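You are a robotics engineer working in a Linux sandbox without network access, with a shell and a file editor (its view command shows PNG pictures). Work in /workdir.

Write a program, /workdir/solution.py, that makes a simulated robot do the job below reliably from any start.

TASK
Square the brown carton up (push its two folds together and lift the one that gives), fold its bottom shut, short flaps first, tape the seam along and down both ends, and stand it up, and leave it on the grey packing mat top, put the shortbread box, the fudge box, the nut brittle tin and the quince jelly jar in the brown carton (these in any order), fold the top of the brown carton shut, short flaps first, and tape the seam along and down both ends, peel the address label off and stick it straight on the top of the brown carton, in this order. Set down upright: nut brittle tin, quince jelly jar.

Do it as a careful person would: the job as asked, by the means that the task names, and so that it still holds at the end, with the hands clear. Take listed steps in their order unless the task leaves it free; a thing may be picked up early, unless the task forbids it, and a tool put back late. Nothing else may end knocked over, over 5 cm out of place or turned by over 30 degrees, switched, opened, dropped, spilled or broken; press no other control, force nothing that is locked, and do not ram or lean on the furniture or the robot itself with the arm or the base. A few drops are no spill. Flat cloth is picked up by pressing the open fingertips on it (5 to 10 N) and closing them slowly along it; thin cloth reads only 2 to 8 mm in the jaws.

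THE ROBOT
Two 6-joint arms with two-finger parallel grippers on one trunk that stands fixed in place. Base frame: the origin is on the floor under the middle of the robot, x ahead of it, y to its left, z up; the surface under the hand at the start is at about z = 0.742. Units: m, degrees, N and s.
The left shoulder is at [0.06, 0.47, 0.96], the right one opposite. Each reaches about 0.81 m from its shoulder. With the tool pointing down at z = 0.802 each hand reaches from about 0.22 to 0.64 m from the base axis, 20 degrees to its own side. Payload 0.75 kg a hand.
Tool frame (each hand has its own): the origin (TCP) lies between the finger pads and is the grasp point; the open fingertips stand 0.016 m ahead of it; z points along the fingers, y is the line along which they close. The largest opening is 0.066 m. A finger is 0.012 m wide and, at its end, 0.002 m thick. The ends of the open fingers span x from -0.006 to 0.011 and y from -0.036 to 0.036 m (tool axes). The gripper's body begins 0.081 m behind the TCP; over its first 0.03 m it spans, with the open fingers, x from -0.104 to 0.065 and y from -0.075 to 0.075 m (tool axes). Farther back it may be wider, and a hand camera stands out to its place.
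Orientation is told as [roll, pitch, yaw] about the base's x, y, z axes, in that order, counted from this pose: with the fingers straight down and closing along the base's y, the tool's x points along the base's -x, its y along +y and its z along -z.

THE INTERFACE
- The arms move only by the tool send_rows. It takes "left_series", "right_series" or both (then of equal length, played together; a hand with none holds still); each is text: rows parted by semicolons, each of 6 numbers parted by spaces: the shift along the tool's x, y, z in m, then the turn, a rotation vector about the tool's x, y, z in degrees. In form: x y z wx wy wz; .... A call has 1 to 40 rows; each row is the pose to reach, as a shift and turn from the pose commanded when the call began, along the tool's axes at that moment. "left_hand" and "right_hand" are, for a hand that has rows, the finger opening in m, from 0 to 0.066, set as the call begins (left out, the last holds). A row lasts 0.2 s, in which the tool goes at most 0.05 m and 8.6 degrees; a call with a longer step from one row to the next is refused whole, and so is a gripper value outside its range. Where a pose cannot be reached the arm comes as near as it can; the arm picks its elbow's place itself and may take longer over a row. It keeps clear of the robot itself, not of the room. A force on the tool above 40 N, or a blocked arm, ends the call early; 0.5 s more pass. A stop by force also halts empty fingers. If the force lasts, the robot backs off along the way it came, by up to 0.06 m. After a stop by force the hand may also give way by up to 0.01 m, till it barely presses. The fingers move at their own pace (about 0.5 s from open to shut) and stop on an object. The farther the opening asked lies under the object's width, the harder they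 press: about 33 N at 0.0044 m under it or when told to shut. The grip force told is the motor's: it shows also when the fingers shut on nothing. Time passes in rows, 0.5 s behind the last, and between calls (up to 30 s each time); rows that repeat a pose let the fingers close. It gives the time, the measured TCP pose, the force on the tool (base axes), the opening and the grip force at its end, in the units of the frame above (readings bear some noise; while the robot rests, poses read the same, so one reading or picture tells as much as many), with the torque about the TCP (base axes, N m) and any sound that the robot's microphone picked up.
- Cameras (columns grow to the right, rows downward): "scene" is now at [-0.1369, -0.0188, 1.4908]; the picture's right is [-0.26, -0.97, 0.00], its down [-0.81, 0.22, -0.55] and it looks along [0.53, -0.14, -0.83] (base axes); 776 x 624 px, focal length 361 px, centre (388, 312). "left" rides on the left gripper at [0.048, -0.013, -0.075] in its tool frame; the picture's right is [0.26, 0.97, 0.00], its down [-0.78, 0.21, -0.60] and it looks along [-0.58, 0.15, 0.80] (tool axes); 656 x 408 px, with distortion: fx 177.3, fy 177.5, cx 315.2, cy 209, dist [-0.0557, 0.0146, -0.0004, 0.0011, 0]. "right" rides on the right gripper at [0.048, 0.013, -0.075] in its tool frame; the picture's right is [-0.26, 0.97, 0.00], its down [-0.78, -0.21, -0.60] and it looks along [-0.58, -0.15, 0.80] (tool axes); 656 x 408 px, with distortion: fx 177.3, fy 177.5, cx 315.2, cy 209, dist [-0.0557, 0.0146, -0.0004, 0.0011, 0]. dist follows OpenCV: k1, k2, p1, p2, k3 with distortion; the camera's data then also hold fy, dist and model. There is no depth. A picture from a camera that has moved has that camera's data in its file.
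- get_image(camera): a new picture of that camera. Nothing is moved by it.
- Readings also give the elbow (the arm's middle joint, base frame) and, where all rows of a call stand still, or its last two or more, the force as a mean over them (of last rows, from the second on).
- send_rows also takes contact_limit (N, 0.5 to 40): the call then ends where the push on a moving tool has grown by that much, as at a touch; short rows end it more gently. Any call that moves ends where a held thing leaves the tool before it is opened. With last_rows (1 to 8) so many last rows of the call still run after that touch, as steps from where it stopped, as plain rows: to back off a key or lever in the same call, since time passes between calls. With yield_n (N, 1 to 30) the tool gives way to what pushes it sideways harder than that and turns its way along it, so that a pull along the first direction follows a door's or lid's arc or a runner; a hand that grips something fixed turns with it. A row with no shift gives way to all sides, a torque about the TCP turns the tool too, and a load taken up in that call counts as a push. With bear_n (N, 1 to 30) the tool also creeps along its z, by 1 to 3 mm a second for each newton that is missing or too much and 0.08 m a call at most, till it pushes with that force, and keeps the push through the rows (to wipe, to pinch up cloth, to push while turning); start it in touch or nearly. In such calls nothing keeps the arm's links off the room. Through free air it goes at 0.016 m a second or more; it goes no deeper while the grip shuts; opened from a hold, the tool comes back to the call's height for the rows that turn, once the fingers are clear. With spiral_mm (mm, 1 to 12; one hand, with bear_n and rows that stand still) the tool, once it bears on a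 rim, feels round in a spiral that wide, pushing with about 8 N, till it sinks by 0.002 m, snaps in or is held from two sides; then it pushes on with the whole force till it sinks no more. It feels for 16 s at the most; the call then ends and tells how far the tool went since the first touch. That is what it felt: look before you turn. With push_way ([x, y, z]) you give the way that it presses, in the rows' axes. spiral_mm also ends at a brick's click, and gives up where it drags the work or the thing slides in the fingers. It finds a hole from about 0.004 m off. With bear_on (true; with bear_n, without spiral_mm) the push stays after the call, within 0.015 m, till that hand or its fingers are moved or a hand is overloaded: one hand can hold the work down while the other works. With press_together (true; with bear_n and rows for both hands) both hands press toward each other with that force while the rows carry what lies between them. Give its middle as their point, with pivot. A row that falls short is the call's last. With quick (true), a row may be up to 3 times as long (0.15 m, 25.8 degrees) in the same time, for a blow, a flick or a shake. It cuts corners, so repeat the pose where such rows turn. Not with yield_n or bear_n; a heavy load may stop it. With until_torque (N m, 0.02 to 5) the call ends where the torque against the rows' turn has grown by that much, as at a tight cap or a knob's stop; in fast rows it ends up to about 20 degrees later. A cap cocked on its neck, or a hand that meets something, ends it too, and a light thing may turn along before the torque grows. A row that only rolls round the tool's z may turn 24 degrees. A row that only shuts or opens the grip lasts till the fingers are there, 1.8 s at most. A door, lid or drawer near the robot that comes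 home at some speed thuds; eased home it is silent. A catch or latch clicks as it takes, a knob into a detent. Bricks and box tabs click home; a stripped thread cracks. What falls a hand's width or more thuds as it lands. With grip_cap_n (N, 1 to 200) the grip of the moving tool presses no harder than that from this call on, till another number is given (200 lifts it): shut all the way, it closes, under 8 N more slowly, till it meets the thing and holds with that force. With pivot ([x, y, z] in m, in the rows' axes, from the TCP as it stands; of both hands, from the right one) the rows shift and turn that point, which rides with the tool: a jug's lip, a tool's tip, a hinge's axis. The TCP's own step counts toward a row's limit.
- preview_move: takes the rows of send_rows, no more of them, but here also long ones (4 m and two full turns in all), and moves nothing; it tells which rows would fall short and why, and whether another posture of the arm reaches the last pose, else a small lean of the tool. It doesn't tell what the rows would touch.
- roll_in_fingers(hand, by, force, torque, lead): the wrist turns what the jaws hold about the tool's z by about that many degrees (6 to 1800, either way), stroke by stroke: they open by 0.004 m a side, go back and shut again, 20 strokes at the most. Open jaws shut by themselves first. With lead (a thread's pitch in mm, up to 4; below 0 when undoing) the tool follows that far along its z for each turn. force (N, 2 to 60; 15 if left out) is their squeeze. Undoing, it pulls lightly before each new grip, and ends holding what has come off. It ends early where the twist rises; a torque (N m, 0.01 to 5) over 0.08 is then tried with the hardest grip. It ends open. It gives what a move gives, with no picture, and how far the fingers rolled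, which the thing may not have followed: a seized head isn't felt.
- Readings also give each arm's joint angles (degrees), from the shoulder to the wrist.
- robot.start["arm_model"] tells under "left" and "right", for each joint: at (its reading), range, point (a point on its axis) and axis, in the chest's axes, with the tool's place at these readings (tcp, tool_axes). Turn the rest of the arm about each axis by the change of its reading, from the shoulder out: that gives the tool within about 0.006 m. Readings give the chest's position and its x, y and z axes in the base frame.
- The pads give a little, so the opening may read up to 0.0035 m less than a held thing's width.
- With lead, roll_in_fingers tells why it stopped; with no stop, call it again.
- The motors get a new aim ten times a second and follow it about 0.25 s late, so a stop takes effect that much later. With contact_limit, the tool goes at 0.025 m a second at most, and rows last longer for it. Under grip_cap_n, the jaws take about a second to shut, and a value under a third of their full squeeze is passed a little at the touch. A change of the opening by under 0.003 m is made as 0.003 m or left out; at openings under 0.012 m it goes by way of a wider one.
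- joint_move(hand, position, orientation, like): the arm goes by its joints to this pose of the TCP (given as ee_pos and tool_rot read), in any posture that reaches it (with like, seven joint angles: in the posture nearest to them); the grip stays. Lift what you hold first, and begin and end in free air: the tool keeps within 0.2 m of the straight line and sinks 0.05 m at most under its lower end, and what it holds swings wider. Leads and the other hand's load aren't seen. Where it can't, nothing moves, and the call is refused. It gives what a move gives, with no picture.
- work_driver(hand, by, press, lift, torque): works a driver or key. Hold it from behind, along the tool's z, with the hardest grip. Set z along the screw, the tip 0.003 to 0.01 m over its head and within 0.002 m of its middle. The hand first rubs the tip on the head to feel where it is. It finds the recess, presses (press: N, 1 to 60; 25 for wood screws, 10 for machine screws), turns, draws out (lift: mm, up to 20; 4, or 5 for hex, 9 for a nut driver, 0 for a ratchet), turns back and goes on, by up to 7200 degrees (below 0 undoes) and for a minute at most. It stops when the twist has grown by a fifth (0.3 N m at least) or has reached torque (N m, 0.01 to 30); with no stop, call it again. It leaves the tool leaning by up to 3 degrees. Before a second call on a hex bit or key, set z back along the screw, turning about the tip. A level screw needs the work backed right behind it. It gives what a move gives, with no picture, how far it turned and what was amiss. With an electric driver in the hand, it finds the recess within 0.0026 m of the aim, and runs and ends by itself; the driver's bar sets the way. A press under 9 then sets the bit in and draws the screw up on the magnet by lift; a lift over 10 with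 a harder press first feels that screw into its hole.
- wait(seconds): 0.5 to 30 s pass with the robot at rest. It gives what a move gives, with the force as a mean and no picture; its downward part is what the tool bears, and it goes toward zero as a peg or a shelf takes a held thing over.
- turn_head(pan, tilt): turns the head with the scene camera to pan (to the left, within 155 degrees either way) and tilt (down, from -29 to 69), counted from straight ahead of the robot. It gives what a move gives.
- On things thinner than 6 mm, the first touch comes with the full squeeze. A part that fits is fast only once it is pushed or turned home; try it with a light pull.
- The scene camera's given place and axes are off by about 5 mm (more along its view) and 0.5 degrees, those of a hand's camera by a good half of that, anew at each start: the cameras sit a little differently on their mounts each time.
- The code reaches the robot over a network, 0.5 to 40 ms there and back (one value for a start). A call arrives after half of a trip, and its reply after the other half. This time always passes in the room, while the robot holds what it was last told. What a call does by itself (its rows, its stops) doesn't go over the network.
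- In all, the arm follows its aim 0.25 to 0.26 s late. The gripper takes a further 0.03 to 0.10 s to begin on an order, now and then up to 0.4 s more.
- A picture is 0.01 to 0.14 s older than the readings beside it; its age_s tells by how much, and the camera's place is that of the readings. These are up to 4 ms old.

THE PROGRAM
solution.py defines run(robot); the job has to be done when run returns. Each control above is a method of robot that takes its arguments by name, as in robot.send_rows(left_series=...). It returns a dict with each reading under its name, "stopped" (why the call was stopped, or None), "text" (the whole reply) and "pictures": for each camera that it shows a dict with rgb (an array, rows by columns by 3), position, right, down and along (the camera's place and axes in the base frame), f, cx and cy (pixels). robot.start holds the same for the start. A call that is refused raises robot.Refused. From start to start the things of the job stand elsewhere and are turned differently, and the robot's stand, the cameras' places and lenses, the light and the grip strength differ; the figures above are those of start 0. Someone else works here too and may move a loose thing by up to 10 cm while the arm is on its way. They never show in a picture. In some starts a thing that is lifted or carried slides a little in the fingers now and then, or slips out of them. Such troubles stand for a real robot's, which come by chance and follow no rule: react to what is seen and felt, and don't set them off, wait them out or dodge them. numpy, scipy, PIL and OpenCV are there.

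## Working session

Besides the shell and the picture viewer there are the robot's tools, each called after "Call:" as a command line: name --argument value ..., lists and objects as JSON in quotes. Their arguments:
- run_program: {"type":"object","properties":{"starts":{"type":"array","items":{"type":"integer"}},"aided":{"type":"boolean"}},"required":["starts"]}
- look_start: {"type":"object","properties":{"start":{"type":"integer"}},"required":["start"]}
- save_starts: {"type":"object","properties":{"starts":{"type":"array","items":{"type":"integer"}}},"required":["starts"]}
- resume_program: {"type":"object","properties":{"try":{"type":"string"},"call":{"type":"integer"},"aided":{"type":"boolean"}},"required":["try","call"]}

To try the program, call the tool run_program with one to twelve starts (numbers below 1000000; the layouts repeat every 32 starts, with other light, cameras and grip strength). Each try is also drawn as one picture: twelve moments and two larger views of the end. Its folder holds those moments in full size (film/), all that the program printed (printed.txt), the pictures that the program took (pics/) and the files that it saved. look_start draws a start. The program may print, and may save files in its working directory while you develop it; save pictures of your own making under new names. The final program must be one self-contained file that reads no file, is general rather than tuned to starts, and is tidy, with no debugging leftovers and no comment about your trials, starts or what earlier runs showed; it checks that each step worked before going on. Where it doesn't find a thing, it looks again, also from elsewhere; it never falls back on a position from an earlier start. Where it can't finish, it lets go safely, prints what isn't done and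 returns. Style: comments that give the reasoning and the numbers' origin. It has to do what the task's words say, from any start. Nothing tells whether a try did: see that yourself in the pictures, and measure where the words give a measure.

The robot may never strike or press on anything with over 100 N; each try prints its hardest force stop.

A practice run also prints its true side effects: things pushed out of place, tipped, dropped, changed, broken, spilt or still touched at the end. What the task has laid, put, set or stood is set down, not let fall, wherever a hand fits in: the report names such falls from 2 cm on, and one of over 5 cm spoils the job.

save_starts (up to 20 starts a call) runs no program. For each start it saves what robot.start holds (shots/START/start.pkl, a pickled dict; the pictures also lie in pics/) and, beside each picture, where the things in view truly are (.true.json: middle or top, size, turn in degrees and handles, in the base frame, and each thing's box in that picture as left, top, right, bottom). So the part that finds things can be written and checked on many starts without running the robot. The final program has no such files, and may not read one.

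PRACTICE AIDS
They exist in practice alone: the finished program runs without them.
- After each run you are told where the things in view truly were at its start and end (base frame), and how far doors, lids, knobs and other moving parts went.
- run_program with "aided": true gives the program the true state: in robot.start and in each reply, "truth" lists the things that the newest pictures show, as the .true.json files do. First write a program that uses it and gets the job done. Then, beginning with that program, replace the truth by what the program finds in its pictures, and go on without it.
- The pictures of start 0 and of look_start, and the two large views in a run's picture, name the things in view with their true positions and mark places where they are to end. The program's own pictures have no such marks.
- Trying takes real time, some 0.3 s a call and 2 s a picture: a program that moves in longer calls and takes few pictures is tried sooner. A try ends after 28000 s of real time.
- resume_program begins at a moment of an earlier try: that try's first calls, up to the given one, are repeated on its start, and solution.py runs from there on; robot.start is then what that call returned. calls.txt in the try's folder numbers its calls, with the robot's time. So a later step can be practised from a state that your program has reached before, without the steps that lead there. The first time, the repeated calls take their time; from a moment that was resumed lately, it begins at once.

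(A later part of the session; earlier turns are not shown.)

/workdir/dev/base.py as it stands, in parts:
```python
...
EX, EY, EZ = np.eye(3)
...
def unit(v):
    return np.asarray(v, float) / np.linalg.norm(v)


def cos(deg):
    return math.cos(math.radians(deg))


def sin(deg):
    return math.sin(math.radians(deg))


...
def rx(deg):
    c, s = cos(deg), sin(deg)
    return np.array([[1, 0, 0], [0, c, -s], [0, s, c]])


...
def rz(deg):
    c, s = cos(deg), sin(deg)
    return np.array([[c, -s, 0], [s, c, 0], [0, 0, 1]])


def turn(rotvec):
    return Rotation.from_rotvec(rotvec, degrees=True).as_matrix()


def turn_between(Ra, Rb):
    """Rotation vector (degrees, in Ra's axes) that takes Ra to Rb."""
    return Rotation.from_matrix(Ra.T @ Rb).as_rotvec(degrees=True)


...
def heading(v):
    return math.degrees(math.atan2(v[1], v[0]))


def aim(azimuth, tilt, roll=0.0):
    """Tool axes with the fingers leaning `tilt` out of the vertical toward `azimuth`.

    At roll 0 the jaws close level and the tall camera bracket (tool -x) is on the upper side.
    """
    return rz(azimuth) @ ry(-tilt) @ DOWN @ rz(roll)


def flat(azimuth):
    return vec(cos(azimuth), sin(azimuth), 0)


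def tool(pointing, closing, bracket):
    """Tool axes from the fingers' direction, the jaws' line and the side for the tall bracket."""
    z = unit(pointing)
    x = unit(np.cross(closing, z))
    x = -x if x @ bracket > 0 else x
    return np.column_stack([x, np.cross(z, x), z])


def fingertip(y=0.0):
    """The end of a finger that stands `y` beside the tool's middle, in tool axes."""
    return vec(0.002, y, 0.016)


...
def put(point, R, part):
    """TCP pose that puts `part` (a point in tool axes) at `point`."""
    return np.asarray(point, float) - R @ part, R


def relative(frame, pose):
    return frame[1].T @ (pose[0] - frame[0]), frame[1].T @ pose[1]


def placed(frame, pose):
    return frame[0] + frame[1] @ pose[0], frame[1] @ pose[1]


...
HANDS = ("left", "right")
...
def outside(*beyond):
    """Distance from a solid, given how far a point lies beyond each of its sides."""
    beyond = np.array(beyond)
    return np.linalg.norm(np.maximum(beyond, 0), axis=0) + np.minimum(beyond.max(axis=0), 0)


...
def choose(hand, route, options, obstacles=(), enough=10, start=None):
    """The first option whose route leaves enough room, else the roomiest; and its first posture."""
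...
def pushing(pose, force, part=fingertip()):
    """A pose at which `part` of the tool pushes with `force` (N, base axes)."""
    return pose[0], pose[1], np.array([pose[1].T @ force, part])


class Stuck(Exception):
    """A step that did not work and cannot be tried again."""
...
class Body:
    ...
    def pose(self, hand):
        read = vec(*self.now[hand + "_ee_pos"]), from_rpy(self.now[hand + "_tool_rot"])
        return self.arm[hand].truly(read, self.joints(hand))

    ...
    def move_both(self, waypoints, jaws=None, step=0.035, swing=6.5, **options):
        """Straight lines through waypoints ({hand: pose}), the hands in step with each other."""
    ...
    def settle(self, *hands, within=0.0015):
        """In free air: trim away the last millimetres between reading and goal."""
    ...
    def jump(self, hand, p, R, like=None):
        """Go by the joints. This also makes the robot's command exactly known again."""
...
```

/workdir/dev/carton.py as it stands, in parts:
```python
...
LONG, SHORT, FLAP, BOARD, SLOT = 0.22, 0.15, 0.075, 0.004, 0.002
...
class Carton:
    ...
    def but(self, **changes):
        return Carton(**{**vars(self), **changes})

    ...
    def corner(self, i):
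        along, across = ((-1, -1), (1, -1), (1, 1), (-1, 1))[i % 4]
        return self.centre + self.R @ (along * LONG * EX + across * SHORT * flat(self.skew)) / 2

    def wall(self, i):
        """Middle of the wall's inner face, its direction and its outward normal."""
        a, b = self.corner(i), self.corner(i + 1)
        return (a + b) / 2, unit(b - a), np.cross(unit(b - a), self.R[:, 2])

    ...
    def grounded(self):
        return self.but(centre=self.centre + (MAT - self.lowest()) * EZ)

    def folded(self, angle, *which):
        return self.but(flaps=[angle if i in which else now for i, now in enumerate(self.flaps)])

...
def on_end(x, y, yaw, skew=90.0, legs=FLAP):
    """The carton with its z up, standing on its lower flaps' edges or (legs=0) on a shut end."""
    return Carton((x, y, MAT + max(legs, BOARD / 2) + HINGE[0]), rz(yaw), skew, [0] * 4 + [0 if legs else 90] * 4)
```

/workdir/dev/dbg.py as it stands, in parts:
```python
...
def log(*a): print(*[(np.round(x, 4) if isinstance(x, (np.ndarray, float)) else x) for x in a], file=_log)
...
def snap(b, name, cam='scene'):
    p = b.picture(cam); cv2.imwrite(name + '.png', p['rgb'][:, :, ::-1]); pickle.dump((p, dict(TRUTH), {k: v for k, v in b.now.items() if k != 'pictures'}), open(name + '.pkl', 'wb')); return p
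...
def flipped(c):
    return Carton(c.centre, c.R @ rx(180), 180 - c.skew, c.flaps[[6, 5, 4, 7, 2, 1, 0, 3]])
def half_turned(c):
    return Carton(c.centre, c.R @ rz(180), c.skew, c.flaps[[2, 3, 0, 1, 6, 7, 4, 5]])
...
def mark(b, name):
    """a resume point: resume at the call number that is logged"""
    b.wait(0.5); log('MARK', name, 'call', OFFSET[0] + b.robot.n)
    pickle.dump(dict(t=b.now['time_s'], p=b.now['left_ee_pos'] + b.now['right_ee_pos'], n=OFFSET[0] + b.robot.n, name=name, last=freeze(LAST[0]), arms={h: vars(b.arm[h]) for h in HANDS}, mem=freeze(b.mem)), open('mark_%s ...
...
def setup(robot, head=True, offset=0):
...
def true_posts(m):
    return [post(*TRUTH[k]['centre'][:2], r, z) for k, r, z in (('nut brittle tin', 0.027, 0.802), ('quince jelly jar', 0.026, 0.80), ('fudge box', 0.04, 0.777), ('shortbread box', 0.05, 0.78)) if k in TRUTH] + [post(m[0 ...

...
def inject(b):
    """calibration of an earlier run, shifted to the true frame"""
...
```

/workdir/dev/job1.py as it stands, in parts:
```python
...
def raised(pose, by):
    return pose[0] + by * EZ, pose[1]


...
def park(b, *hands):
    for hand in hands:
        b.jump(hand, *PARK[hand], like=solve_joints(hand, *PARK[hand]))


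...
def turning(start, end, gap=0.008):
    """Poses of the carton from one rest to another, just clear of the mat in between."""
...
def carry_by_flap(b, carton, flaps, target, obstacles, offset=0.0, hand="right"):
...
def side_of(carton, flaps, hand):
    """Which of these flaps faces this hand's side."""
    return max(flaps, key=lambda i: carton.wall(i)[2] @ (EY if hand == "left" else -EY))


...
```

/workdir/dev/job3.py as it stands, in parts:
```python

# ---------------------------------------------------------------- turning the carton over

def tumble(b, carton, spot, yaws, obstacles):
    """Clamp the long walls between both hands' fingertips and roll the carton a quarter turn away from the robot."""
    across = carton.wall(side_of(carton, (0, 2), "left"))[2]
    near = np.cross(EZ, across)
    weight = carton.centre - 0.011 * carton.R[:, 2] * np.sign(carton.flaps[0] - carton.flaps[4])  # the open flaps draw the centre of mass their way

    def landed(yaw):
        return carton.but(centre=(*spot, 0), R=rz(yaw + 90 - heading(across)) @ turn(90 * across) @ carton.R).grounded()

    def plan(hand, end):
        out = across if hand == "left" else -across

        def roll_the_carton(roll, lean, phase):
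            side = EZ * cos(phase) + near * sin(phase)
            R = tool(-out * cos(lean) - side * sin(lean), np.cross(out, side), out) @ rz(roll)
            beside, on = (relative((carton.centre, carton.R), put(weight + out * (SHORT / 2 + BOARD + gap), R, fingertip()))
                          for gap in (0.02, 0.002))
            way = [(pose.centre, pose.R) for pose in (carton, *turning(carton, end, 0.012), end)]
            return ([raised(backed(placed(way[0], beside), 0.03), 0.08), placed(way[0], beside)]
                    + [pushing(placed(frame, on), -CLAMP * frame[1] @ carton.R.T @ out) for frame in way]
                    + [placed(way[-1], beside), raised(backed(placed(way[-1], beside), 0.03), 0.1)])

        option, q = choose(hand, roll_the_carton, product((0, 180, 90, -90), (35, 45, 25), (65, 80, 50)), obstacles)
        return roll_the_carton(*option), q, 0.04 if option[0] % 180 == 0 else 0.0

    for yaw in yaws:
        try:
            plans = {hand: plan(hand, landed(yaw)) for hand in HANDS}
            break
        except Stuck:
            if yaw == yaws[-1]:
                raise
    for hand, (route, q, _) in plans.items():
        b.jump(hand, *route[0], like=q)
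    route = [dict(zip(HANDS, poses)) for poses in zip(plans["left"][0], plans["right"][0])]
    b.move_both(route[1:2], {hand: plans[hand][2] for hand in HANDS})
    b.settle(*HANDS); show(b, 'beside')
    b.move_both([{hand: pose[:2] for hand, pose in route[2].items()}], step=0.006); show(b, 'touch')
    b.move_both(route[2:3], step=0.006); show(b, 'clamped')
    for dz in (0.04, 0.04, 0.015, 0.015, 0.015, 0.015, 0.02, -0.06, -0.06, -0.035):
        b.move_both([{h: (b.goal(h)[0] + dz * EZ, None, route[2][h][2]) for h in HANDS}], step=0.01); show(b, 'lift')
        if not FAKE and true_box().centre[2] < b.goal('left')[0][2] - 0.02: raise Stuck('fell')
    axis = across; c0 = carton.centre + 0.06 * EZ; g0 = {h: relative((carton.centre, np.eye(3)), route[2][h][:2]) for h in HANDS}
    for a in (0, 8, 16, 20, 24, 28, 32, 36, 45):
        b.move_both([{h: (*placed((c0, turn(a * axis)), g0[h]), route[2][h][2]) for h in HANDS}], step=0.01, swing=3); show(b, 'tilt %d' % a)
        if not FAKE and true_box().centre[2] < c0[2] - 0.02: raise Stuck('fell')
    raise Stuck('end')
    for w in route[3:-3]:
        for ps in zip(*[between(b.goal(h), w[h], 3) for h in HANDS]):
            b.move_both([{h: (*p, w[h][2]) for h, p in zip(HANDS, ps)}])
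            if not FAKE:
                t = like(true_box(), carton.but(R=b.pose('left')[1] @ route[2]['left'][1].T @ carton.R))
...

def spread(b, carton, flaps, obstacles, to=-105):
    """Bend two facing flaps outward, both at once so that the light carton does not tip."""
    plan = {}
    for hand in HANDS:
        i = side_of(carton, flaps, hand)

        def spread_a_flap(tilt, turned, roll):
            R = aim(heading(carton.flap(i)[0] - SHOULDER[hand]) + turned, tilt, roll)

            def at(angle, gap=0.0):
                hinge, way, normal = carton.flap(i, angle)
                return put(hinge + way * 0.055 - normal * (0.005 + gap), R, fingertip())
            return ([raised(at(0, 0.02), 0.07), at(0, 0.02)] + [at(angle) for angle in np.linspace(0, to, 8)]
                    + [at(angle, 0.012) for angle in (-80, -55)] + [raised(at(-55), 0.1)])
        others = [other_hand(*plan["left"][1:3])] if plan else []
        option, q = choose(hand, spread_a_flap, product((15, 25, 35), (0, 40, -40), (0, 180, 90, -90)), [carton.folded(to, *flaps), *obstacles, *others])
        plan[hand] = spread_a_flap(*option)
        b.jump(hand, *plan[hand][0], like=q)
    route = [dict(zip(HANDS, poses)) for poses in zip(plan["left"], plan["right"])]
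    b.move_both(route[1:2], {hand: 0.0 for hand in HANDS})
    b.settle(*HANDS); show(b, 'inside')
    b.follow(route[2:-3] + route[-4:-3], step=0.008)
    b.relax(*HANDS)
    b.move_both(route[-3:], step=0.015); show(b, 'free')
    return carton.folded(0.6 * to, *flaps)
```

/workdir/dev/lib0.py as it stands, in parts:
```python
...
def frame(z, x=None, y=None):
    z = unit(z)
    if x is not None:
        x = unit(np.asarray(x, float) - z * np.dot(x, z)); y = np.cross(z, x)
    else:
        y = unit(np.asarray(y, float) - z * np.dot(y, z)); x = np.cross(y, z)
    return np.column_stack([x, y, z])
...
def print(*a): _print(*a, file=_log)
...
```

Call:
resume_program --try "045_start4" --call 347 --aided true

```text
start 4: the program ran to its end; ended at 455 s after 23 calls; force stops 0; side effects: parcel is still touched; parcel back is still touched; picture: runs/052_start4/film.png
truly, at the start (base frame, m): grey packing mat top top [0.46, -0.16, 0.741], turned -90.0 degrees; shortbread box middle [0.419, 0.221, 0.76], turned -85.0 degrees; brown carton inside top [0.415, -0.085, 0.82], turned -90.0 degrees; fudge box middle [0.31, 0.113, 0.758], turned 94.0 degrees; nut brittle tin middle [0.491, 0.116, 0.771], turned -117.0 degrees; quince jelly jar middle [0.486, 0.243, 0.769], turned -96.0 degrees; address label middle [0.58, 0.15, 0.815], turned -90.0 degrees; brown carton left bottom flap middle [0.375, -0.05, 0.75], turned to 0.0 degrees (shut 90.0, open 0.0); brown carton front bottom flap middle [0.371, -0.085, 0.743], turned to 0.0 degrees (shut 90.0, open 0.0); brown carton back bottom flap middle [0.371, -0.235, 0.752], turned to 0.0 degrees (shut 90.0, open 0.0); brown carton left wall middle [0.46, -0.05, 0.75], turned to 2.0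 degrees (shut 90.0, open 0.0); brown carton back wall middle [0.46, -0.235, 0.752], turned to 178.0 degrees (shut 90.0, open 0.0); label feeder middle [0.606, 0.15, 0.777], turned -90.0 degrees; brown carton left top flap middle [0.545, -0.05, 0.75], turned to 0.0 degrees (shut 90.0, open 0.0); brown carton front top flap middle [0.549, -0.085, 0.743], turned to 0.0 degrees (shut 90.0, open 0.0)
truly, at the end (base frame, m): brown carton middle [0.337, -0.188, 0.868], turned -35.0 degrees; shortbread box middle [0.419, 0.221, 0.76], turned -85.0 degrees; brown carton inside top [0.381, -0.126, 0.913], turned -35.0 degrees; fudge box middle [0.31, 0.113, 0.758], turned 94.0 degrees; nut brittle tin middle [0.491, 0.116, 0.771], turned -117.0 degrees; quince jelly jar middle [0.486, 0.243, 0.769], turned -96.0 degrees; address label middle [0.58, 0.15, 0.815], turned -90.0 degrees; brown carton back bottom flap middle [0.406, -0.096, 0.918], turned to 90.8 degrees (shut 90.0, open 0.0); brown carton back wall middle [0.428, -0.065, 0.868], turned to 91.3 degrees (shut 90.0, open 0.0); brown carton front bottom flap middle [0.359, -0.157, 0.918], turned to 90.4 degrees (shut 90.0, open 0.0); brown carton right wall middle [0.474, -0.191, 0.868], turned to 88.7 degrees (shut 90.0, open 0.0); brown carton left bottom flap middle [0.321, -0.084, 0.907], turned to 101.3 degrees (shut 90.0, open 0.0); brown carton back top flap middle [0.428, -0.066, 0.779], turned to 1.4 degrees (shut 90.0, open 0.0); brown carton front top flap middle [0.337, -0.188, 0.779], turned to 0.8 degrees (shut 90.0, open 0.0); brown carton left wall middle [0.291, -0.062, 0.868], turned to 88.7 degrees (shut 90.0, open 0.0); brown carton left top flap middle [0.291, -0.062, 0.783], turned to 0.0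 degrees (shut 90.0, open 0.0)
truly, parts that move: brown carton left bottom flap turns from 90 (shut) to 0 (open) degrees: 0 at the start, 0 to 102.3 on the way, 101.3 at the end; brown carton front bottom flap turns from 90 (shut) to 0 (open) degrees: 0 at the start, 0 to 90.6 on the way, 90.4 at the end; brown carton back bottom flap turns from 90 (shut) to 0 (open) degrees: 0 at the start, 0 to 91 on the way, 90.8 at the end; brown carton left wall turns from 90 (shut) to 0 (open) degrees: 2 at the start, 2 to 88.9 on the way, 88.7 at the end; brown carton back wall turns from 90 (shut) to 0 (open) degrees: 178 at the start, 91.1 to 178 on the way, 91.3 at the end; brown carton left top flap turns from 90 (shut) to 0 (open) degrees: 0 at the start, 0 to 0 on the way, 0 at the end; brown carton front top flap turns from 90 (shut) to 0 (open) degrees: 0 at the start, 0 to 1 on the way, 0.8 at the end; brown carton back top flap turns from 90 (shut) to 0 (open) degrees: 1.9 at the start, 0.8 to 1.9 on the way, 1.4 at the end
```

```bash
cd /workdir; ./lg 22 250 | sed -E 's/ f[0-9,-]+ \|/ |/; s/([0-9])\.( |\])/\1\2/g'
```

```text
== runs/052_start4
#2 H c[.424 -.152 .868] yaw-33 zt0 sk89 | l e[1 0 -5] F[2 -2 2] w0 r e[1 1 -4] F[4 1 2] w45
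l roll_the_carton room 5 (0, 35, 80) [35 46 77 107 57 -28] <- q2 at 13/18
r roll_the_carton room 9 (180, 25, 50) [38 -10 161 2 -45 -54] 
#6 beside c[.424 -.152 .868] yaw-33 zt0 sk89 | l e[-1 0 0] F[-5 5 4] w40 r e[-1 0 -1] F[0 2 1] w40
#7 touch c[.423 -.153 .868] yaw-33 zt0 sk89 | l e[1 1 1] F[-5 5 3] w40 r e[0 -1 -1] F[-3 -3 3] w40
#8 clamped c[.424 -.153 .868] yaw-33 zt0 sk89 | l e[2 1 0] F[1 10 4] w40 r e[0 0 -1] F[-4 -9 4] w40
#9 lift c[.42 -.151 .905] yaw-34 zt1 sk89 | l e[-1 2 -3] F[9 3 -4] w40 r e[-4 1 -2] F[-2 -4 -8] w40
#10 lift c[.42 -.152 .946] yaw-33 zt0 sk89 | l e[-2 2 -2] F[11 2 -4] w40 r e[-3 0 -3] F[-5 -8 -8] w40
#11 lift c[.42 -.152 .961] yaw-33 zt1 sk89 | l e[-2 2 -2] F[9 2 -3] w40 r e[-3 0 -3] F[-4 -6 -5] w40
#12 lift c[.42 -.153 .977] yaw-33 zt0 sk89 | l e[-1 1 -1] F[5 6 -5] w40 r e[-3 -1 -2] F[-4 -6 -6] w40
#13 lift c[.421 -.153 .992] yaw-33 zt0 sk89 | l e[-1 1 0] F[5 6 -4] w40 r e[-3 -1 -2] F[-4 -6 -6] w40
#14 lift c[.421 -.153 1.007] yaw-33 zt0 sk89 | l e[-1 1 0] F[6 7 -4] w40 r e[-2 -2 -2] F[-4 -7 -6] w40
#15 lift c[.421 -.153 1.027] yaw-33 zt0 sk89 | l e[0 0 0] F[6 6 -4] w40 r e[-2 -2 -2] F[-4 -5 -6] w40
#16 lift c[.42 -.152 .967] yaw-33 zt1 sk89 | l e[-2 1 -1] F[5 7 2] w40 r e[-4 0 -1] F[-4 -6 2] w40
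#17 lift c[.42 -.152 .907] yaw-34 zt0 sk89 | l e[-1 1 0] F[1 11 2] w40 r e[-3 0 -1] F[-4 -6 3] w40
#18 lift c[.421 -.152 .872] yaw-34 zt1 sk89 | l e[-1 1 -1] F[0 11 3] w40 r e[-3 0 -1] F[-6 -10 4] w40
#19 tilt 0 c[.42 -.153 .926] yaw-33 zt1 sk89 | l e[-2 1 -2] F[9 2 -4] w40 r e[-4 -1 -2] F[-3 -6 -7] w40
#20 tilt 8 c[.423 -.154 .923] yaw-32 zt7 sk89 | l e[-1 1 -3] F[6 6 -5] w40 r e[-3 0 -1] F[-6 -7 -5] w40
#21 tilt 16 c[.422 -.154 .923] yaw-31 zt15 sk89 | l e[-1 0 -2] F[6 6 -4] w40 r e[-2 -1 -2] F[-6 -8 -6] w40
#22 tilt 20 c[.422 -.154 .924] yaw-32 zt19 sk89 | l e[0 0 -1] F[6 6 -4] w40 r e[-2 -1 -2] F[-6 -8 -6] w40
#23 tilt 24 c[.383 -.127 .868] yaw-35 zt0 sk89 | l e[0 0 1] F[4 6 -3] w40 r e[-2 -1 -1] F[-5 -8 -5] w40
STUCK fell
```

```bash
cd /workdir; python3 - <<'EOF'
s=open('dev/job3.py').read()
s=s.replace("(0.04, 0.04, 0.015, 0.015, 0.015, 0.015, 0.02, -0.06, -0.06, -0.035)","(0.05,)").replace("(0, 8, 16, 20, 24, 28, 32, 36, 45)","(0, -10, -20, -26, -32, -38, -45, -20, 0, 10, 18, 20, 22, 24, 26, 30)").replace("carton.centre + 0.06 * EZ","carton.centre + 0.075 * EZ")
open('dev/job3.py','w').write(s)
EOF
./mk job1 job2 job3 e18; python3 dev/fake.py 4; tail -2 tmp/fake/log.txt
```

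```text
fake 4 ok: calls 25 time 33
#26 tilt 30  | l e[-39 -27   3] F[0 1 0] w40 r e[-2  6  4] F[0 0 1] w40
STUCK end
```

Call:
resume_program --try "045_start4" --call 347 --aided true

```text
start 4: the program ran to its end; ended at 456 s after 25 calls; force stops 0; side effects: none; picture: runs/053_start4/film.png
truly, at the start (base frame, m): grey packing mat top top [0.46, -0.16, 0.741], turned -90.0 degrees; shortbread box middle [0.419, 0.221, 0.76], turned -85.0 degrees; brown carton inside top [0.415, -0.085, 0.82], turned -90.0 degrees; fudge box middle [0.31, 0.113, 0.758], turned 94.0 degrees; nut brittle tin middle [0.491, 0.116, 0.771], turned -117.0 degrees; quince jelly jar middle [0.486, 0.243, 0.769], turned -96.0 degrees; address label middle [0.58, 0.15, 0.815], turned -90.0 degrees; brown carton left bottom flap middle [0.375, -0.05, 0.75], turned to 0.0 degrees (shut 90.0, open 0.0); brown carton front bottom flap middle [0.371, -0.085, 0.743], turned to 0.0 degrees (shut 90.0, open 0.0); brown carton back bottom flap middle [0.371, -0.235, 0.752], turned to 0.0 degrees (shut 90.0, open 0.0); brown carton left wall middle [0.46, -0.05, 0.75], turned to 2.0 degrees (shut 90.0, open 0.0); brown carton back wall middle [0.46, -0.235, 0.752], turned to 178.0 degrees (shut 90.0, open 0.0); label feeder middle [0.606, 0.15, 0.777], turned -90.0 degrees; brown carton left top flap middle [0.545, -0.05, 0.75], turned to 0.0 degrees (shut 90.0, open 0.0); brown carton front top flap middle [0.549, -0.085, 0.743], turned to 0.0 degrees (shut 90.0, open 0.0)
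truly, at the end (base frame, m): brown carton middle [0.32, -0.215, 0.868], turned -31.0 degrees; shortbread box middle [0.419, 0.221, 0.76], turned -85.0 degrees; brown carton inside top [0.359, -0.149, 0.913], turned -31.0 degrees; fudge box middle [0.31, 0.113, 0.758], turned 94.0 degrees; nut brittle tin middle [0.491, 0.116, 0.771], turned -117.0 degrees; quince jelly jar middle [0.486, 0.243, 0.769], turned -96.0 degrees; address label middle [0.58, 0.15, 0.815], turned -90.0 degrees; brown carton front bottom flap middle [0.339, -0.182, 0.918], turned to 90.4 degrees (shut 90.0, open 0.0); brown carton back bottom flap middle [0.381, -0.117, 0.918], turned to 90.8 degrees (shut 90.0, open 0.0); brown carton back wall middle [0.401, -0.084, 0.868], turned to 90.8 degrees (shut 90.0, open 0.0); brown carton right wall middle [0.456, -0.207, 0.868], turned to 89.2 degrees (shut 90.0, open 0.0); brown carton left bottom flap middle [0.296, -0.111, 0.907], turned to 101.3 degrees (shut 90.0, open 0.0); brown carton back top flap middle [0.4, -0.085, 0.779], turned to 1.0 degrees (shut 90.0, open 0.0); brown carton front top flap middle [0.32, -0.214, 0.779], turned to 0.6 degrees (shut 90.0, open 0.0); brown carton left wall middle [0.265, -0.091, 0.868], turned to 89.2 degrees (shut 90.0, open 0.0); brown carton left top flap middle [0.265, -0.091, 0.783], turned to 0.0 degrees (shut 90.0, open 0.0)
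truly, parts that move: brown carton left bottom flap turns from 90 (shut) to 0 (open) degrees: 0 at the start, 0 to 102.3 on the way, 101.3 at the end; brown carton front bottom flap turns from 90 (shut) to 0 (open) degrees: 0 at the start, 0 to 90.6 on the way, 90.4 at the end; brown carton back bottom flap turns from 90 (shut) to 0 (open) degrees: 0 at the start, 0 to 91 on the way, 90.8 at the end; brown carton left wall turns from 90 (shut) to 0 (open) degrees: 2 at the start, 2 to 89.2 on the way, 89.2 at the end; brown carton back wall turns from 90 (shut) to 0 (open) degrees: 178 at the start, 90.8 to 178 on the way, 90.8 at the end; brown carton left top flap turns from 90 (shut) to 0 (open) degrees: 0 at the start, 0 to 0 on the way, 0 at the end; brown carton front top flap turns from 90 (shut) to 0 (open) degrees: 0 at the start, 0 to 1 on the way, 0.6 at the end; brown carton back top flap turns from 90 (shut) to 0 (open) degrees: 1.9 at the start, 1 to 1.9 on the way, 1 at the end
```

```bash
cd /workdir; ./lg 18 250 | sed -E 's/ f[0-9,-]+ \|/ |/; s/([0-9])\.( |\])/\1\2/g'
```

```text
== runs/053_start4
#9 touch c[.425 -.152 .868] yaw-33 zt0 sk89 | l e[4 2 0] F[-4 6 3] w40 r e[3 0 2] F[-3 -3 3] w40
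#10 clamped c[.425 -.151 .868] yaw-34 zt0 sk89 | l e[4 2 1] F[5 6 2] w40 r e[2 0 1] F[-5 -10 1] w40
#11 lift c[.421 -.15 .916] yaw-34 zt1 sk89 | l e[0 3 -2] F[12 4 -4] w40 r e[-2 1 1] F[-3 -6 -5] w40
#12 tilt 0 c[.421 -.151 .941] yaw-34 zt1 sk89 | l e[0 3 -2] F[10 2 -4] w40 r e[-1 1 0] F[-5 -6 -7] w40
#13 tilt -10 c[.422 -.152 .941] yaw-33 zt10 sk89 | l e[0 2 -1] F[-1 11 2] w40 r e[0 -1 0] F[-2 -7 0] w40
#14 tilt -20 c[.423 -.152 .941] yaw-32 zt21 sk89 | l e[0 2 -2] F[-1 13 2] w40 r e[0 -1 1] F[-3 -9 3] w40
#15 tilt -26 c[.423 -.153 .941] yaw-33 zt27 sk89 | l e[0 2 -2] F[-1 12 3] w40 r e[0 -1 0] F[-3 -8 3] w40
#16 tilt -32 c[.423 -.152 .94] yaw-33 zt33 sk89 | l e[0 2 -3] F[-1 12 3] w40 r e[-1 0 0] F[-5 -7 2] w40
#17 tilt -38 c[.422 -.153 .939] yaw-33 zt38 sk89 | l e[-1 2 -4] F[-2 13 2] w40 r e[-1 -1 0] F[-7 -10 3] w40
#18 tilt -45 c[.424 -.15 .94] yaw-33 zt46 sk89 | l e[1 4 -2] F[-2 13 5] w40 r e[-1 2 0] F[-8 -12 2] w40
#19 tilt -20 c[.422 -.15 .94] yaw-34 zt21 sk89 | l e[1 3 -3] F[11 2 -4] w40 r e[-3 2 0] F[-4 -7 -7] w40
#20 tilt 0 c[.422 -.15 .941] yaw-34 zt1 sk89 | l e[1 3 -2] F[10 3 -4] w40 r e[-1 1 1] F[-5 -5 -7] w40
#21 tilt 10 c[.424 -.152 .938] yaw-32 zt9 sk89 | l e[1 2 -4] F[7 5 -5] w40 r e[-1 1 2] F[-5 -6 -6] w40
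#22 tilt 18 c[.423 -.152 .94] yaw-32 zt17 sk89 | l e[1 1 -3] F[7 5 -6] w40 r e[-1 0 2] F[-6 -6 -5] w40
#23 tilt 20 c[.423 -.152 .94] yaw-33 zt19 sk89 | l e[1 2 -2] F[6 7 -5] w40 r e[0 0 2] F[-6 -7 -4] w40
#24 tilt 22 c[.423 -.152 .943] yaw-32 zt21 sk89 | l e[1 1 1] F[4 8 -4] w40 r e[0 -1 2] F[-5 -7 -5] w40
#25 tilt 24 c[.36 -.149 .868] yaw-31 zt0 sk89 | l e[-30 -22 3] F[-2 1 0] w40 r e[1 4 5] F[0 0 -5] w40
STUCK fell
```

```bash
cd /workdir; python3 - <<'EOF'
s=open('dev/job3.py').read()
s=s.replace("(0, -10, -20, -26, -32, -38, -45, -20, 0, 10, 18, 20, 22, 24, 26, 30)","(0, 10, 18, 22, 26, 30, 36, 45, 55, 65)").replace("0.04 if option[0] % 180 == 0 else 0.0","0.0")
open('dev/job3.py','w').write(s)
EOF
./mk job1 job2 job3 e18; python3 dev/fake.py 4; tail -2 tmp/fake/log.txt
```

```text
fake 4 ok: calls 18 time 24
#19 tilt 55  | l e[-40 -29   7] F[0 1 0] w0 r e[0 5 4] F[0 0 1] w0
STUCK the left hand cannot reach [ 0.466 -0.066  0.944] None
```

Call:
resume_program --try "045_start4" --call 347 --aided true

```text
start 4: the program ran to its end; ended at 443 s after 14 calls; force stops 0; side effects: none; picture: runs/054_start4/film.png
truly, at the start (base frame, m): grey packing mat top top [0.46, -0.16, 0.741], turned -90.0 degrees; shortbread box middle [0.419, 0.221, 0.76], turned -85.0 degrees; brown carton inside top [0.415, -0.085, 0.82], turned -90.0 degrees; fudge box middle [0.31, 0.113, 0.758], turned 94.0 degrees; nut brittle tin middle [0.491, 0.116, 0.771], turned -117.0 degrees; quince jelly jar middle [0.486, 0.243, 0.769], turned -96.0 degrees; address label middle [0.58, 0.15, 0.815], turned -90.0 degrees; brown carton left bottom flap middle [0.375, -0.05, 0.75], turned to 0.0 degrees (shut 90.0, open 0.0); brown carton front bottom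 flap middle [0.371, -0.085, 0.743], turned to 0.0 degrees (shut 90.0, open 0.0); brown carton back bottom flap middle [0.371, -0.235, 0.752], turned to 0.0 degrees (shut 90.0, open 0.0); brown carton left wall middle [0.46, -0.05, 0.75], turned to 2.0 degrees (shut 90.0, open 0.0); brown carton back wall middle [0.46, -0.235, 0.752], turned to 178.0 degrees (shut 90.0, open 0.0); label feeder middle [0.606, 0.15, 0.777], turned -90.0 degrees; brown carton left top flap middle [0.545, -0.05, 0.75], turned to 0.0 degrees (shut 90.0, open 0.0); brown carton front top flap middle [0.549, -0.085, 0.743], turned to 0.0 degrees (shut 90.0, open 0.0)
truly, at the end (base frame, m): brown carton middle [0.333, -0.185, 0.868], turned -31.0 degrees; shortbread box middle [0.419, 0.221, 0.76], turned -85.0 degrees; brown carton inside top [0.372, -0.119, 0.913], turned -31.0 degrees; fudge box middle [0.31, 0.113, 0.758], turned 94.0 degrees; nut brittle tin middle [0.491, 0.116, 0.771], turned -117.0 degrees; quince jelly jar middle [0.486, 0.243, 0.769], turned -96.0 degrees; address label middle [0.58, 0.15, 0.815], turned -90.0 degrees; brown carton back bottom flap middle [0.394, -0.087, 0.918], turned to 90.9 degrees (shut 90.0, open 0.0); brown carton right bottom flap middle [0.438, -0.157, 0.906], turned to 103.3 degrees (shut 90.0, open 0.0); brown carton front bottom flap middle [0.352, -0.152, 0.918], turned to 90.5 degrees (shut 90.0, open 0.0); brown carton back wall middle [0.414, -0.054, 0.868], turned to 91.1 degrees (shut 90.0, open 0.0); brown carton left bottom flap middle [0.309, -0.082, 0.907], turned to 101.2 degrees (shut 90.0, open 0.0); brown carton right wall middle [0.469, -0.177, 0.868], turned to 88.9 degrees (shut 90.0, open 0.0); brown carton left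 wall middle [0.277, -0.062, 0.868], turned to 88.9 degrees (shut 90.0, open 0.0); brown carton back top flap middle [0.414, -0.055, 0.779], turned to 1.0 degrees (shut 90.0, open 0.0); brown carton front top flap middle [0.333, -0.184, 0.779], turned to 0.8 degrees (shut 90.0, open 0.0)
truly, parts that move: brown carton left bottom flap turns from 90 (shut) to 0 (open) degrees: 0 at the start, 0 to 102.3 on the way, 101.2 at the end; brown carton front bottom flap turns from 90 (shut) to 0 (open) degrees: 0 at the start, 0 to 90.6 on the way, 90.5 at the end; brown carton back bottom flap turns from 90 (shut) to 0 (open) degrees: 0 at the start, 0 to 91 on the way, 90.9 at the end; brown carton left wall turns from 90 (shut) to 0 (open) degrees: 2 at the start, 2 to 88.9 on the way, 88.9 at the end; brown carton back wall turns from 90 (shut) to 0 (open) degrees: 178 at the start, 91.1 to 178 on the way, 91.1 at the end; brown carton left top flap turns from 90 (shut) to 0 (open) degrees: 0 at the start, 0 to 0.1 on the way, 0.1 at the end; brown carton front top flap turns from 90 (shut) to 0 (open) degrees: 0 at the start, 0 to 1 on the way, 0.8 at the end; brown carton back top flap turns from 90 (shut) to 0 (open) degrees: 1.9 at the start, 0.8 to 1.9 on the way, 1 at the end
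```

```bash
cd /workdir; ./lg 13 250 | sed -E 's/ f[0-9,-]+ \|/ |/; s/([0-9])\.( |\])/\1\2/g'
```

```text
== runs/054_start4
#2 H c[.424 -.152 .868] yaw-33 zt0 sk89 | l e[1 0 -5] F[2 -2 2] w0 r e[1 1 -4] F[4 1 2] w45
l roll_the_carton room 5 (0, 35, 80) [35 46 77 107 57 -28] <- q2 at 13/18
r roll_the_carton room 9 (180, 25, 50) [38 -10 161 2 -45 -54] 
#6 beside c[.424 -.152 .868] yaw-33 zt0 sk89 | l e[0 0 0] F[-6 5 3] w0 r e[0 1 -1] F[2 2 1] w0
#7 touch c[.424 -.152 .868] yaw-33 zt0 sk89 | l e[2 1 1] F[-5 6 3] w0 r e[1 -1 -1] F[-2 -4 4] w0
#8 clamped c[.424 -.152 .868] yaw-34 zt0 sk89 | l e[3 1 1] F[0 11 4] w0 r e[1 0 -2] F[-5 -8 5] w0
#9 lift c[.42 -.15 .915] yaw-33 zt2 sk89 | l e[-1 2 -5] F[10 2 -5] w0 r e[-2 1 -1] F[-1 -4 -7] w0
#10 tilt 0 c[.421 -.151 .94] yaw-33 zt2 sk89 | l e[-1 2 -5] F[11 1 -5] w0 r e[-2 0 -2] F[-4 -8 -7] w0
#11 tilt 10 c[.423 -.153 .936] yaw-30 zt11 sk89 | l e[0 1 -2] F[6 5 -4] w0 r e[-2 -1 -2] F[-5 -7 -5] w0
#12 tilt 18 c[.422 -.153 .937] yaw-30 zt19 sk89 | l e[0 1 0] F[6 6 -5] w0 r e[-2 -1 -2] F[-5 -7 -6] w0
#13 tilt 22 c[.422 -.154 .938] yaw-30 zt23 sk89 | l e[0 0 2] F[4 8 -3] w0 r e[-1 -1 -3] F[-5 -8 -6] w0
#14 tilt 26 c[.373 -.119 .868] yaw-31 zt0 sk89 | l e[-45 -32 4] F[-8 5 1] w0 r e[-2 4 4] F[0 0 -5] w0
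STUCK fell
```

```bash
cd /workdir
python3 - <<'EOF'
s=open('tmp/job3_keep.py').read()
z=s.index('def spread')
new='''

# ---------------------------------------------------------------- turning the carton over

def tumble(b, carton, end, obstacles):
    """Clamp the long walls between both hands' fingertips and roll the carton a quarter turn away from the robot."""
    across = carton.wall(side_of(carton, (0, 2), "left"))[2]
    near = np.cross(EZ, across)
    way = [(pose.centre, pose.R) for pose in (carton, *turning(carton, end, 0.012), end)]
    plan = {}
    for hand, out in (("left", across), ("right", -across)):
        # Fingertips hold on a wall only while they lie about level, so they lean 12 degrees at most.
        def roll_the_carton(lean, phase, roll):
            side = EZ * cos(phase) + near * sin(phase)
            R = tool(-out * cos(lean) - side * sin(lean), np.cross(out, side), out) @ rz(roll)
            middle = carton.centre + 0.005 * EZ + 0.02 * near + out * (SHORT / 2 + BOARD)
            beside, on = (relative(way[0], put(middle + out * gap, R, fingertip())) for gap in (0.02, 0.001))
            return ([raised(placed(way[0], beside), 0.13), placed(way[0], beside)]
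                    + [pushing(placed(frame, on), -8 * frame[1] @ carton.R.T @ out) for frame in way]
                    + [placed(way[-1], beside), raised(placed(way[-1], beside), 0.13)])

        option, q = choose(hand, roll_the_carton, product((12, 4), (45, 65, 25, 90), (0, 180)), obstacles)
        plan[hand] = roll_the_carton(*option), q
    for hand, (route, q) in plan.items():
        b.jump(hand, *route[0], like=q)
    route = [dict(zip(HANDS, poses)) for poses in zip(plan["left"][0], plan["right"][0])]
    b.move_both(route[1:2], {hand: 0.04 for hand in HANDS})
    b.settle(*HANDS); show(b, 'beside')
    b.move_both([{hand: pose[:2] for hand, pose in route[2].items()}, route[2]], step=0.006); show(b, 'clamped')
    b.move_both(route[3:7], step=0.012, swing=4); show(b, 'half')
    b.move_both(route[7:-3], step=0.012, swing=4); show(b, 'over')
    b.move_both(route[-3:-2], step=0.004); show(b, 'down')
    b.move_both(route[-2:-1], step=0.008)
    b.move_both(route[-1:]); show(b, 'free')
    return end


def tipped(carton, x, y, yaw):
    """The carton after a quarter turn away from the robot, its length having pointed along `yaw`."""
    across = carton.wall(side_of(carton, (0, 2), "left"))[2]
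    return carton.but(centre=(x, y, 0), R=rz(yaw + 90 - heading(across)) @ turn(90 * across) @ carton.R).grounded()


'''
open('dev/job3.py','w').write(new+s[z:])
EOF
cat > tmp/t2.py <<'EOF'
import sys; sys.argv=['x']
for f in ('base','carton','job1','job2','job3'): exec(open('/workdir/dev/%s.py'%f).read())
np.set_printoptions(precision=2, suppress=True, linewidth=200)
R_=[]
def note(*a):
    if a[0]=='choose': R_.append('%s%.0f%s'%(a[1][0],a[3][0],a[3][1]))
def show(*a): pass
class B:
    def __getattr__(s,n): return lambda *a,**k: None
EOF
cat > tmp/t3.py <<'EOF'
exec(open('/workdir/tmp/t2.py').read())
goods=lambda y0:(lambda P: outside(y0-P[:,1],P[:,2]-0.805))
for x,y in ((0.42,-0.08),(0.42,-0.16),(0.44,-0.16)):
  for yaw in (-35,-25,-15,-5):
    c=on_end(x,y,yaw).folded(90,0,1,2,3); R_.clear()
    try:
        e=tipped(c,x,y,-5); tumble(B(),c,e,[goods(y+0.10)])
        f=e.but(R=e.R@rx(180),flaps=[0]*4+[90]*4)
        for ty in (-25,):
            t=on_end(0.44,y-0.03,ty,legs=0); t=max((t,t.but(R=t.R@rz(180))),key=lambda k:np.trace(k.R.T@f.R))
            carry_by_flap(B(),f,[i for i in range(4) if f.wall(i)[2][2]>-0.5],t,[goods(y+0.10)])
    except Stuck as ex: pass
    print(x,y,yaw,R_)
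EOF
python3 tmp/t3.py
```

```text
0.42 -0.08 -35 ['l7(12, 45, 180)', 'r13(12, 45, 180)', 'r18(3, 15, 1)']
0.42 -0.08 -25 ['l17(12, 45, 180)', 'r16(12, 45, 180)', 'r18(3, 15, 1)']
0.42 -0.08 -15 ['l17(12, 45, 180)', 'r17(12, 45, 0)', 'r18(3, 15, 1)']
0.42 -0.08 -5 ['l17(12, 45, 180)', 'r18(12, 45, 0)', 'r18(3, 15, 1)']
0.42 -0.16 -35 ['l-6(12, 65, 180)']
0.42 -0.16 -25 ['l9(12, 45, 180)', 'r15(12, 45, 0)', 'r21(3, 0, 1)']
0.42 -0.16 -15 ['l11(12, 45, 180)', 'r15(12, 45, 0)', 'r21(3, 0, 1)']
0.42 -0.16 -5 ['l11(12, 45, 180)', 'r17(12, 45, 0)', 'r21(3, 0, 1)']
0.44 -0.16 -35 ['l-180None']
0.44 -0.16 -25 ['l5(12, 45, 180)', 'r15(12, 45, 0)', 'r21(3, 0, 1)']
0.44 -0.16 -15 ['l7(4, 45, 180)', 'r15(12, 45, 0)', 'r21(3, 0, 1)']
0.44 -0.16 -5 ['l7(4, 45, 180)', 'r17(12, 45, 0)', 'r21(3, 0, 1)']
```

```bash
cd /workdir; cat > dev/e18.py <<'EOF'


look = true_carton
def run(robot):
    b = setup(robot, False, 341); m = (0.46, -0.16); posts = true_posts(m); inject(b)
    try:
        if FAKE: park(b, *HANDS)
        c = look(b, on_end(0.424, -0.152, -33, 89).folded(90, 0, 1, 2, 3)); show(b, 'H')
        e = tumble(b, c, tipped(c, 0.43, -0.13, -10), posts); park(b, *HANDS); snap(b, 'I1'); c = look(b, e); show(b, 'I1'); b.mem['c'] = c; mark(b, 'I1')
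        if np.linalg.norm(turn_between(c.R, e.R)) > 25: raise Stuck('I1')
        c = flipped(c); t = on_end(0.44, -0.14, -20, legs=0); t = max((t, half_turned(t)), key=lambda k: np.trace(k.R.T @ c.R))
        e = carry_by_flap(b, c, [i for i in range(4) if c.wall(i)[2][2] > -0.5], t, posts); park(b, 'right'); snap(b, 'I2'); c = look(b, e); show(b, 'I2'); b.mem['c'] = c; mark(b, 'I2')
        if c.R[2, 2] < 0.9 or c.flaps[0] > 45: raise Stuck('I2')
        c = spread(b, c, (1, 3), posts); park(b, *HANDS); snap(b, 'J1'); c = look(b, c); show(b, 'J1')
        c = spread(b, c, (0, 2), posts); park(b, *HANDS); snap(b, 'J2'); c = look(b, c); show(b, 'J2'); b.mem['c'] = c; mark(b, 'J')
    except Stuck as e: log('STUCK', e)
EOF
./mk job1 job2 job3 e18; python3 dev/fake.py 4; grep -v '^#' tmp/fake/log.txt | cut -c1-200
```

```text
fake 4 ok: calls 5 time 9
l roll_the_carton room -1 (12, 65, 180) [ 34  58  42 -93 -77  16] <- q2 at 4/19
r roll_the_carton room 12 (12, 45, 180) [ 30 -15 155 -27 -44 -29] 
STUCK the left hand cannot reach [ 0.465 -0.043  0.874] [ 34.  71.  41. -90. -77.   3.]
```

```bash
cd /workdir; python3 - <<'EOF'
s=open('dev/job3.py').read()
z=s.index('def tipped')
new='''def steer(b, carton, target, obstacles):
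    """Slide the squared carton to `target`, caged at two opposite corners between the open fingers."""
    way = [(pose.centre, pose.R) for pose in (carton, target)]
    first = max(range(4), key=lambda i: unit(carton.corner(i) - carton.centre) @ flat(105))
    plan = {}
    for hand, i in (("left", first), ("right", first + 2)):
        inward, diagonal = carton.yaw + 45 + 90 * i, unit(carton.centre - carton.corner(i))

        def steer_the_carton(tilt, turned):
            R = aim(inward + turned, tilt)
            beside, on = (relative(way[0], put(carton.corner(i) + depth * flat(inward) + 0.01 * EZ, R, fingertip()))
                          for depth in (-0.015, 0.02))
            return ([raised(placed(way[0], beside), 0.14), placed(way[0], beside), placed(way[0], on)]
                    + [pushing(placed(frame, on), 4 * frame[1] @ carton.R.T @ diagonal) for frame in way]
                    + [placed(way[1], beside), raised(placed(way[1], beside), 0.14)])

        option, q = choose(hand, steer_the_carton, product((50, 60, 40, 70), (0, 10, -10)), [carton, target, *obstacles])
        plan[hand] = steer_the_carton(*option), q
    for hand, (route, q) in plan.items():
        b.jump(hand, *route[0], like=q)
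    route = [dict(zip(HANDS, poses)) for poses in zip(plan["left"][0], plan["right"][0])]
    b.move_both(route[1:2], {hand: 0.05 for hand in HANDS}); show(b, 'beside')
    b.move_both(route[2:4], step=0.007, swing=2); show(b, 'caged')
    b.move_both(route[4:-2], step=0.007, swing=2); show(b, 'steered')
    b.move_both(route[-2:-1], step=0.01)
    b.move_both(route[-1:]); show(b, 'free')
    return target


'''
open('dev/job3.py','w').write(s[:z]+new+s[z:])
s=open('dev/e18.py').read()
s=s.replace("        e = tumble","        c = steer(b, c, c.but(centre=(0.42, -0.13, c.centre[2]), R=rz(-15)), posts); park(b, *HANDS); c = look(b, c); show(b, 'S'); mark(b, 'S')\n        e = tumble")
open('dev/e18.py','w').write(s)
EOF
./mk job1 job2 job3 e18; python3 dev/fake.py 4; grep -v '^#' tmp/fake/log.txt | cut -c1-200
```

```text
fake 4 ok: calls 66 time 102
l steer_the_carton room 13 (40, -10) [ 49  21  75  30  55 -51] 
r steer_the_carton room 15 (50, 0) [   3   20   82   49   89 -105] 
MARK S call 355
l roll_the_carton room 12 (12, 65, 180) [ 37  34  87 -77 -59  -9] 
r roll_the_carton room 16 (12, 45, 0) [ 13  -3 143 114  61  -9] 
MARK I1 call 368
r carry_the_carton room 14 (3, 0, 1) [ 88  25 107 -85  96  41] 
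MARK I2 call 378
l spread_a_flap room 20 (25, 0, 0) [63 50 30  1 76 -2] 
r spread_a_flap room 17 (15, 0, 0) [33 29 65 -1 71  2] 
l spread_a_flap room 20 (35, 0, 0) [55 50 32 -1 63  2] 
r spread_a_flap room 16 (15, 40, 180) [ 33  12  90  11  67 133] 
MARK J call 412
```

Call:
resume_program --try "045_start4" --call 347 --aided true

```text
start 4: the program ran to its end; ended at 509 s after 57 calls; force stops 0; side effects: none; picture: runs/055_start4/film.png
truly, at the start (base frame, m): grey packing mat top top [0.46, -0.16, 0.741], turned -90.0 degrees; shortbread box middle [0.419, 0.221, 0.76], turned -85.0 degrees; brown carton inside top [0.415, -0.085, 0.82], turned -90.0 degrees; fudge box middle [0.31, 0.113, 0.758], turned 94.0 degrees; nut brittle tin middle [0.491, 0.116, 0.771], turned -117.0 degrees; quince jelly jar middle [0.486, 0.243, 0.769], turned -96.0 degrees; address label middle [0.58, 0.15, 0.815], turned -90.0 degrees; brown carton left bottom flap middle [0.375, -0.05, 0.75], turned to 0.0 degrees (shut 90.0, open 0.0); brown carton front bottom flap middle [0.371, -0.085, 0.743], turned to 0.0 degrees (shut 90.0, open 0.0); brown carton back bottom flap middle [0.371, -0.235, 0.752], turned to 0.0 degrees (shut 90.0, open 0.0); brown carton left wall middle [0.46, -0.05, 0.75], turned to 2.0 degrees (shut 90.0, open 0.0); brown carton back wall middle [0.46, -0.235, 0.752], turned to 178.0 degrees (shut 90.0, open 0.0); label feeder middle [0.606, 0.15, 0.777], turned -90.0 degrees; brown carton left top flap middle [0.545, -0.05, 0.75], turned to 0.0 degrees (shut 90.0, open 0.0); brown carton front top flap middle [0.549, -0.085, 0.743], turned to 0.0 degrees (shut 90.0, open 0.0)
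truly, at the end (base frame, m): brown carton middle [0.47, -0.235, 0.794], turned 159.0 degrees; shortbread box middle [0.419, 0.221, 0.76], turned -85.0 degrees; brown carton inside top [0.498, -0.163, 0.749], turned 159.0 degrees; fudge box middle [0.31, 0.113, 0.758], turned 94.0 degrees; nut brittle tin middle [0.491, 0.116, 0.771], turned -117.0 degrees; quince jelly jar middle [0.486, 0.243, 0.769], turned -96.0 degrees; address label middle [0.58, 0.15, 0.815], turned -90.0 degrees; brown carton front top flap middle [0.471, -0.234, 0.883], turned to 0.8 degrees (shut 90.0, open 0.0); red tape gun middle [0.485, -0.47, 0.769], turned 25.0 degrees; brown carton right top flap middle [0.375, -0.116, 0.874], turned to -29.4 degrees (shut 90.0, open 0.0); brown carton right wall middle [0.393, -0.122, 0.794], turned to 88.8 degrees (shut 90.0, open 0.0); brown carton left top flap middle [0.615, -0.208, 0.876], turned to -22.5 degrees (shut 90.0, open 0.0); brown carton front bottom flap middle [0.484, -0.199, 0.744], turned to 90.4 degrees (shut 90.0, open 0.0); brown carton back top flap middle [0.524, -0.09, 0.883], turned to -0.0 degrees (shut 90.0, open 0.0); yellow dot key middle [0.321, -0.755, 0.749], turned 0.0 degrees; blue dot key middle [0.38, -0.755, 0.749], turned 0.0 degrees
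truly, parts that move: brown carton left bottom flap turns from 90 (shut) to 0 (open) degrees: 0 at the start, 0 to 102.3 on the way, 98.4 at the end; brown carton front bottom flap turns from 90 (shut) to 0 (open) degrees: 0 at the start, 0 to 90.6 on the way, 90.4 at the end; brown carton back bottom flap turns from 90 (shut) to 0 (open) degrees: 0 at the start, 0 to 91 on the way, 90.7 at the end; brown carton left wall turns from 90 (shut) to 0 (open) degrees: 2 at the start, 2 to 88.9 on the way, 88.8 at the end; brown carton back wall turns from 90 (shut) to 0 (open) degrees: 178 at the start, 91.1 to 178 on the way, 91.2 at the end; brown carton left top flap turns from 90 (shut) to 0 (open) degrees: 0 at the start, -50.8 to 0.1 on the way, -22.5 at the end; brown carton front top flap turns from 90 (shut) to 0 (open) degrees: 0 at the start, 0 to 1 on the way, 0.8 at the end; brown carton back top flap turns from 90 (shut) to 0 (open) degrees: 1.9 at the start, 0 to 1.9 on the way, -0 at the end
```

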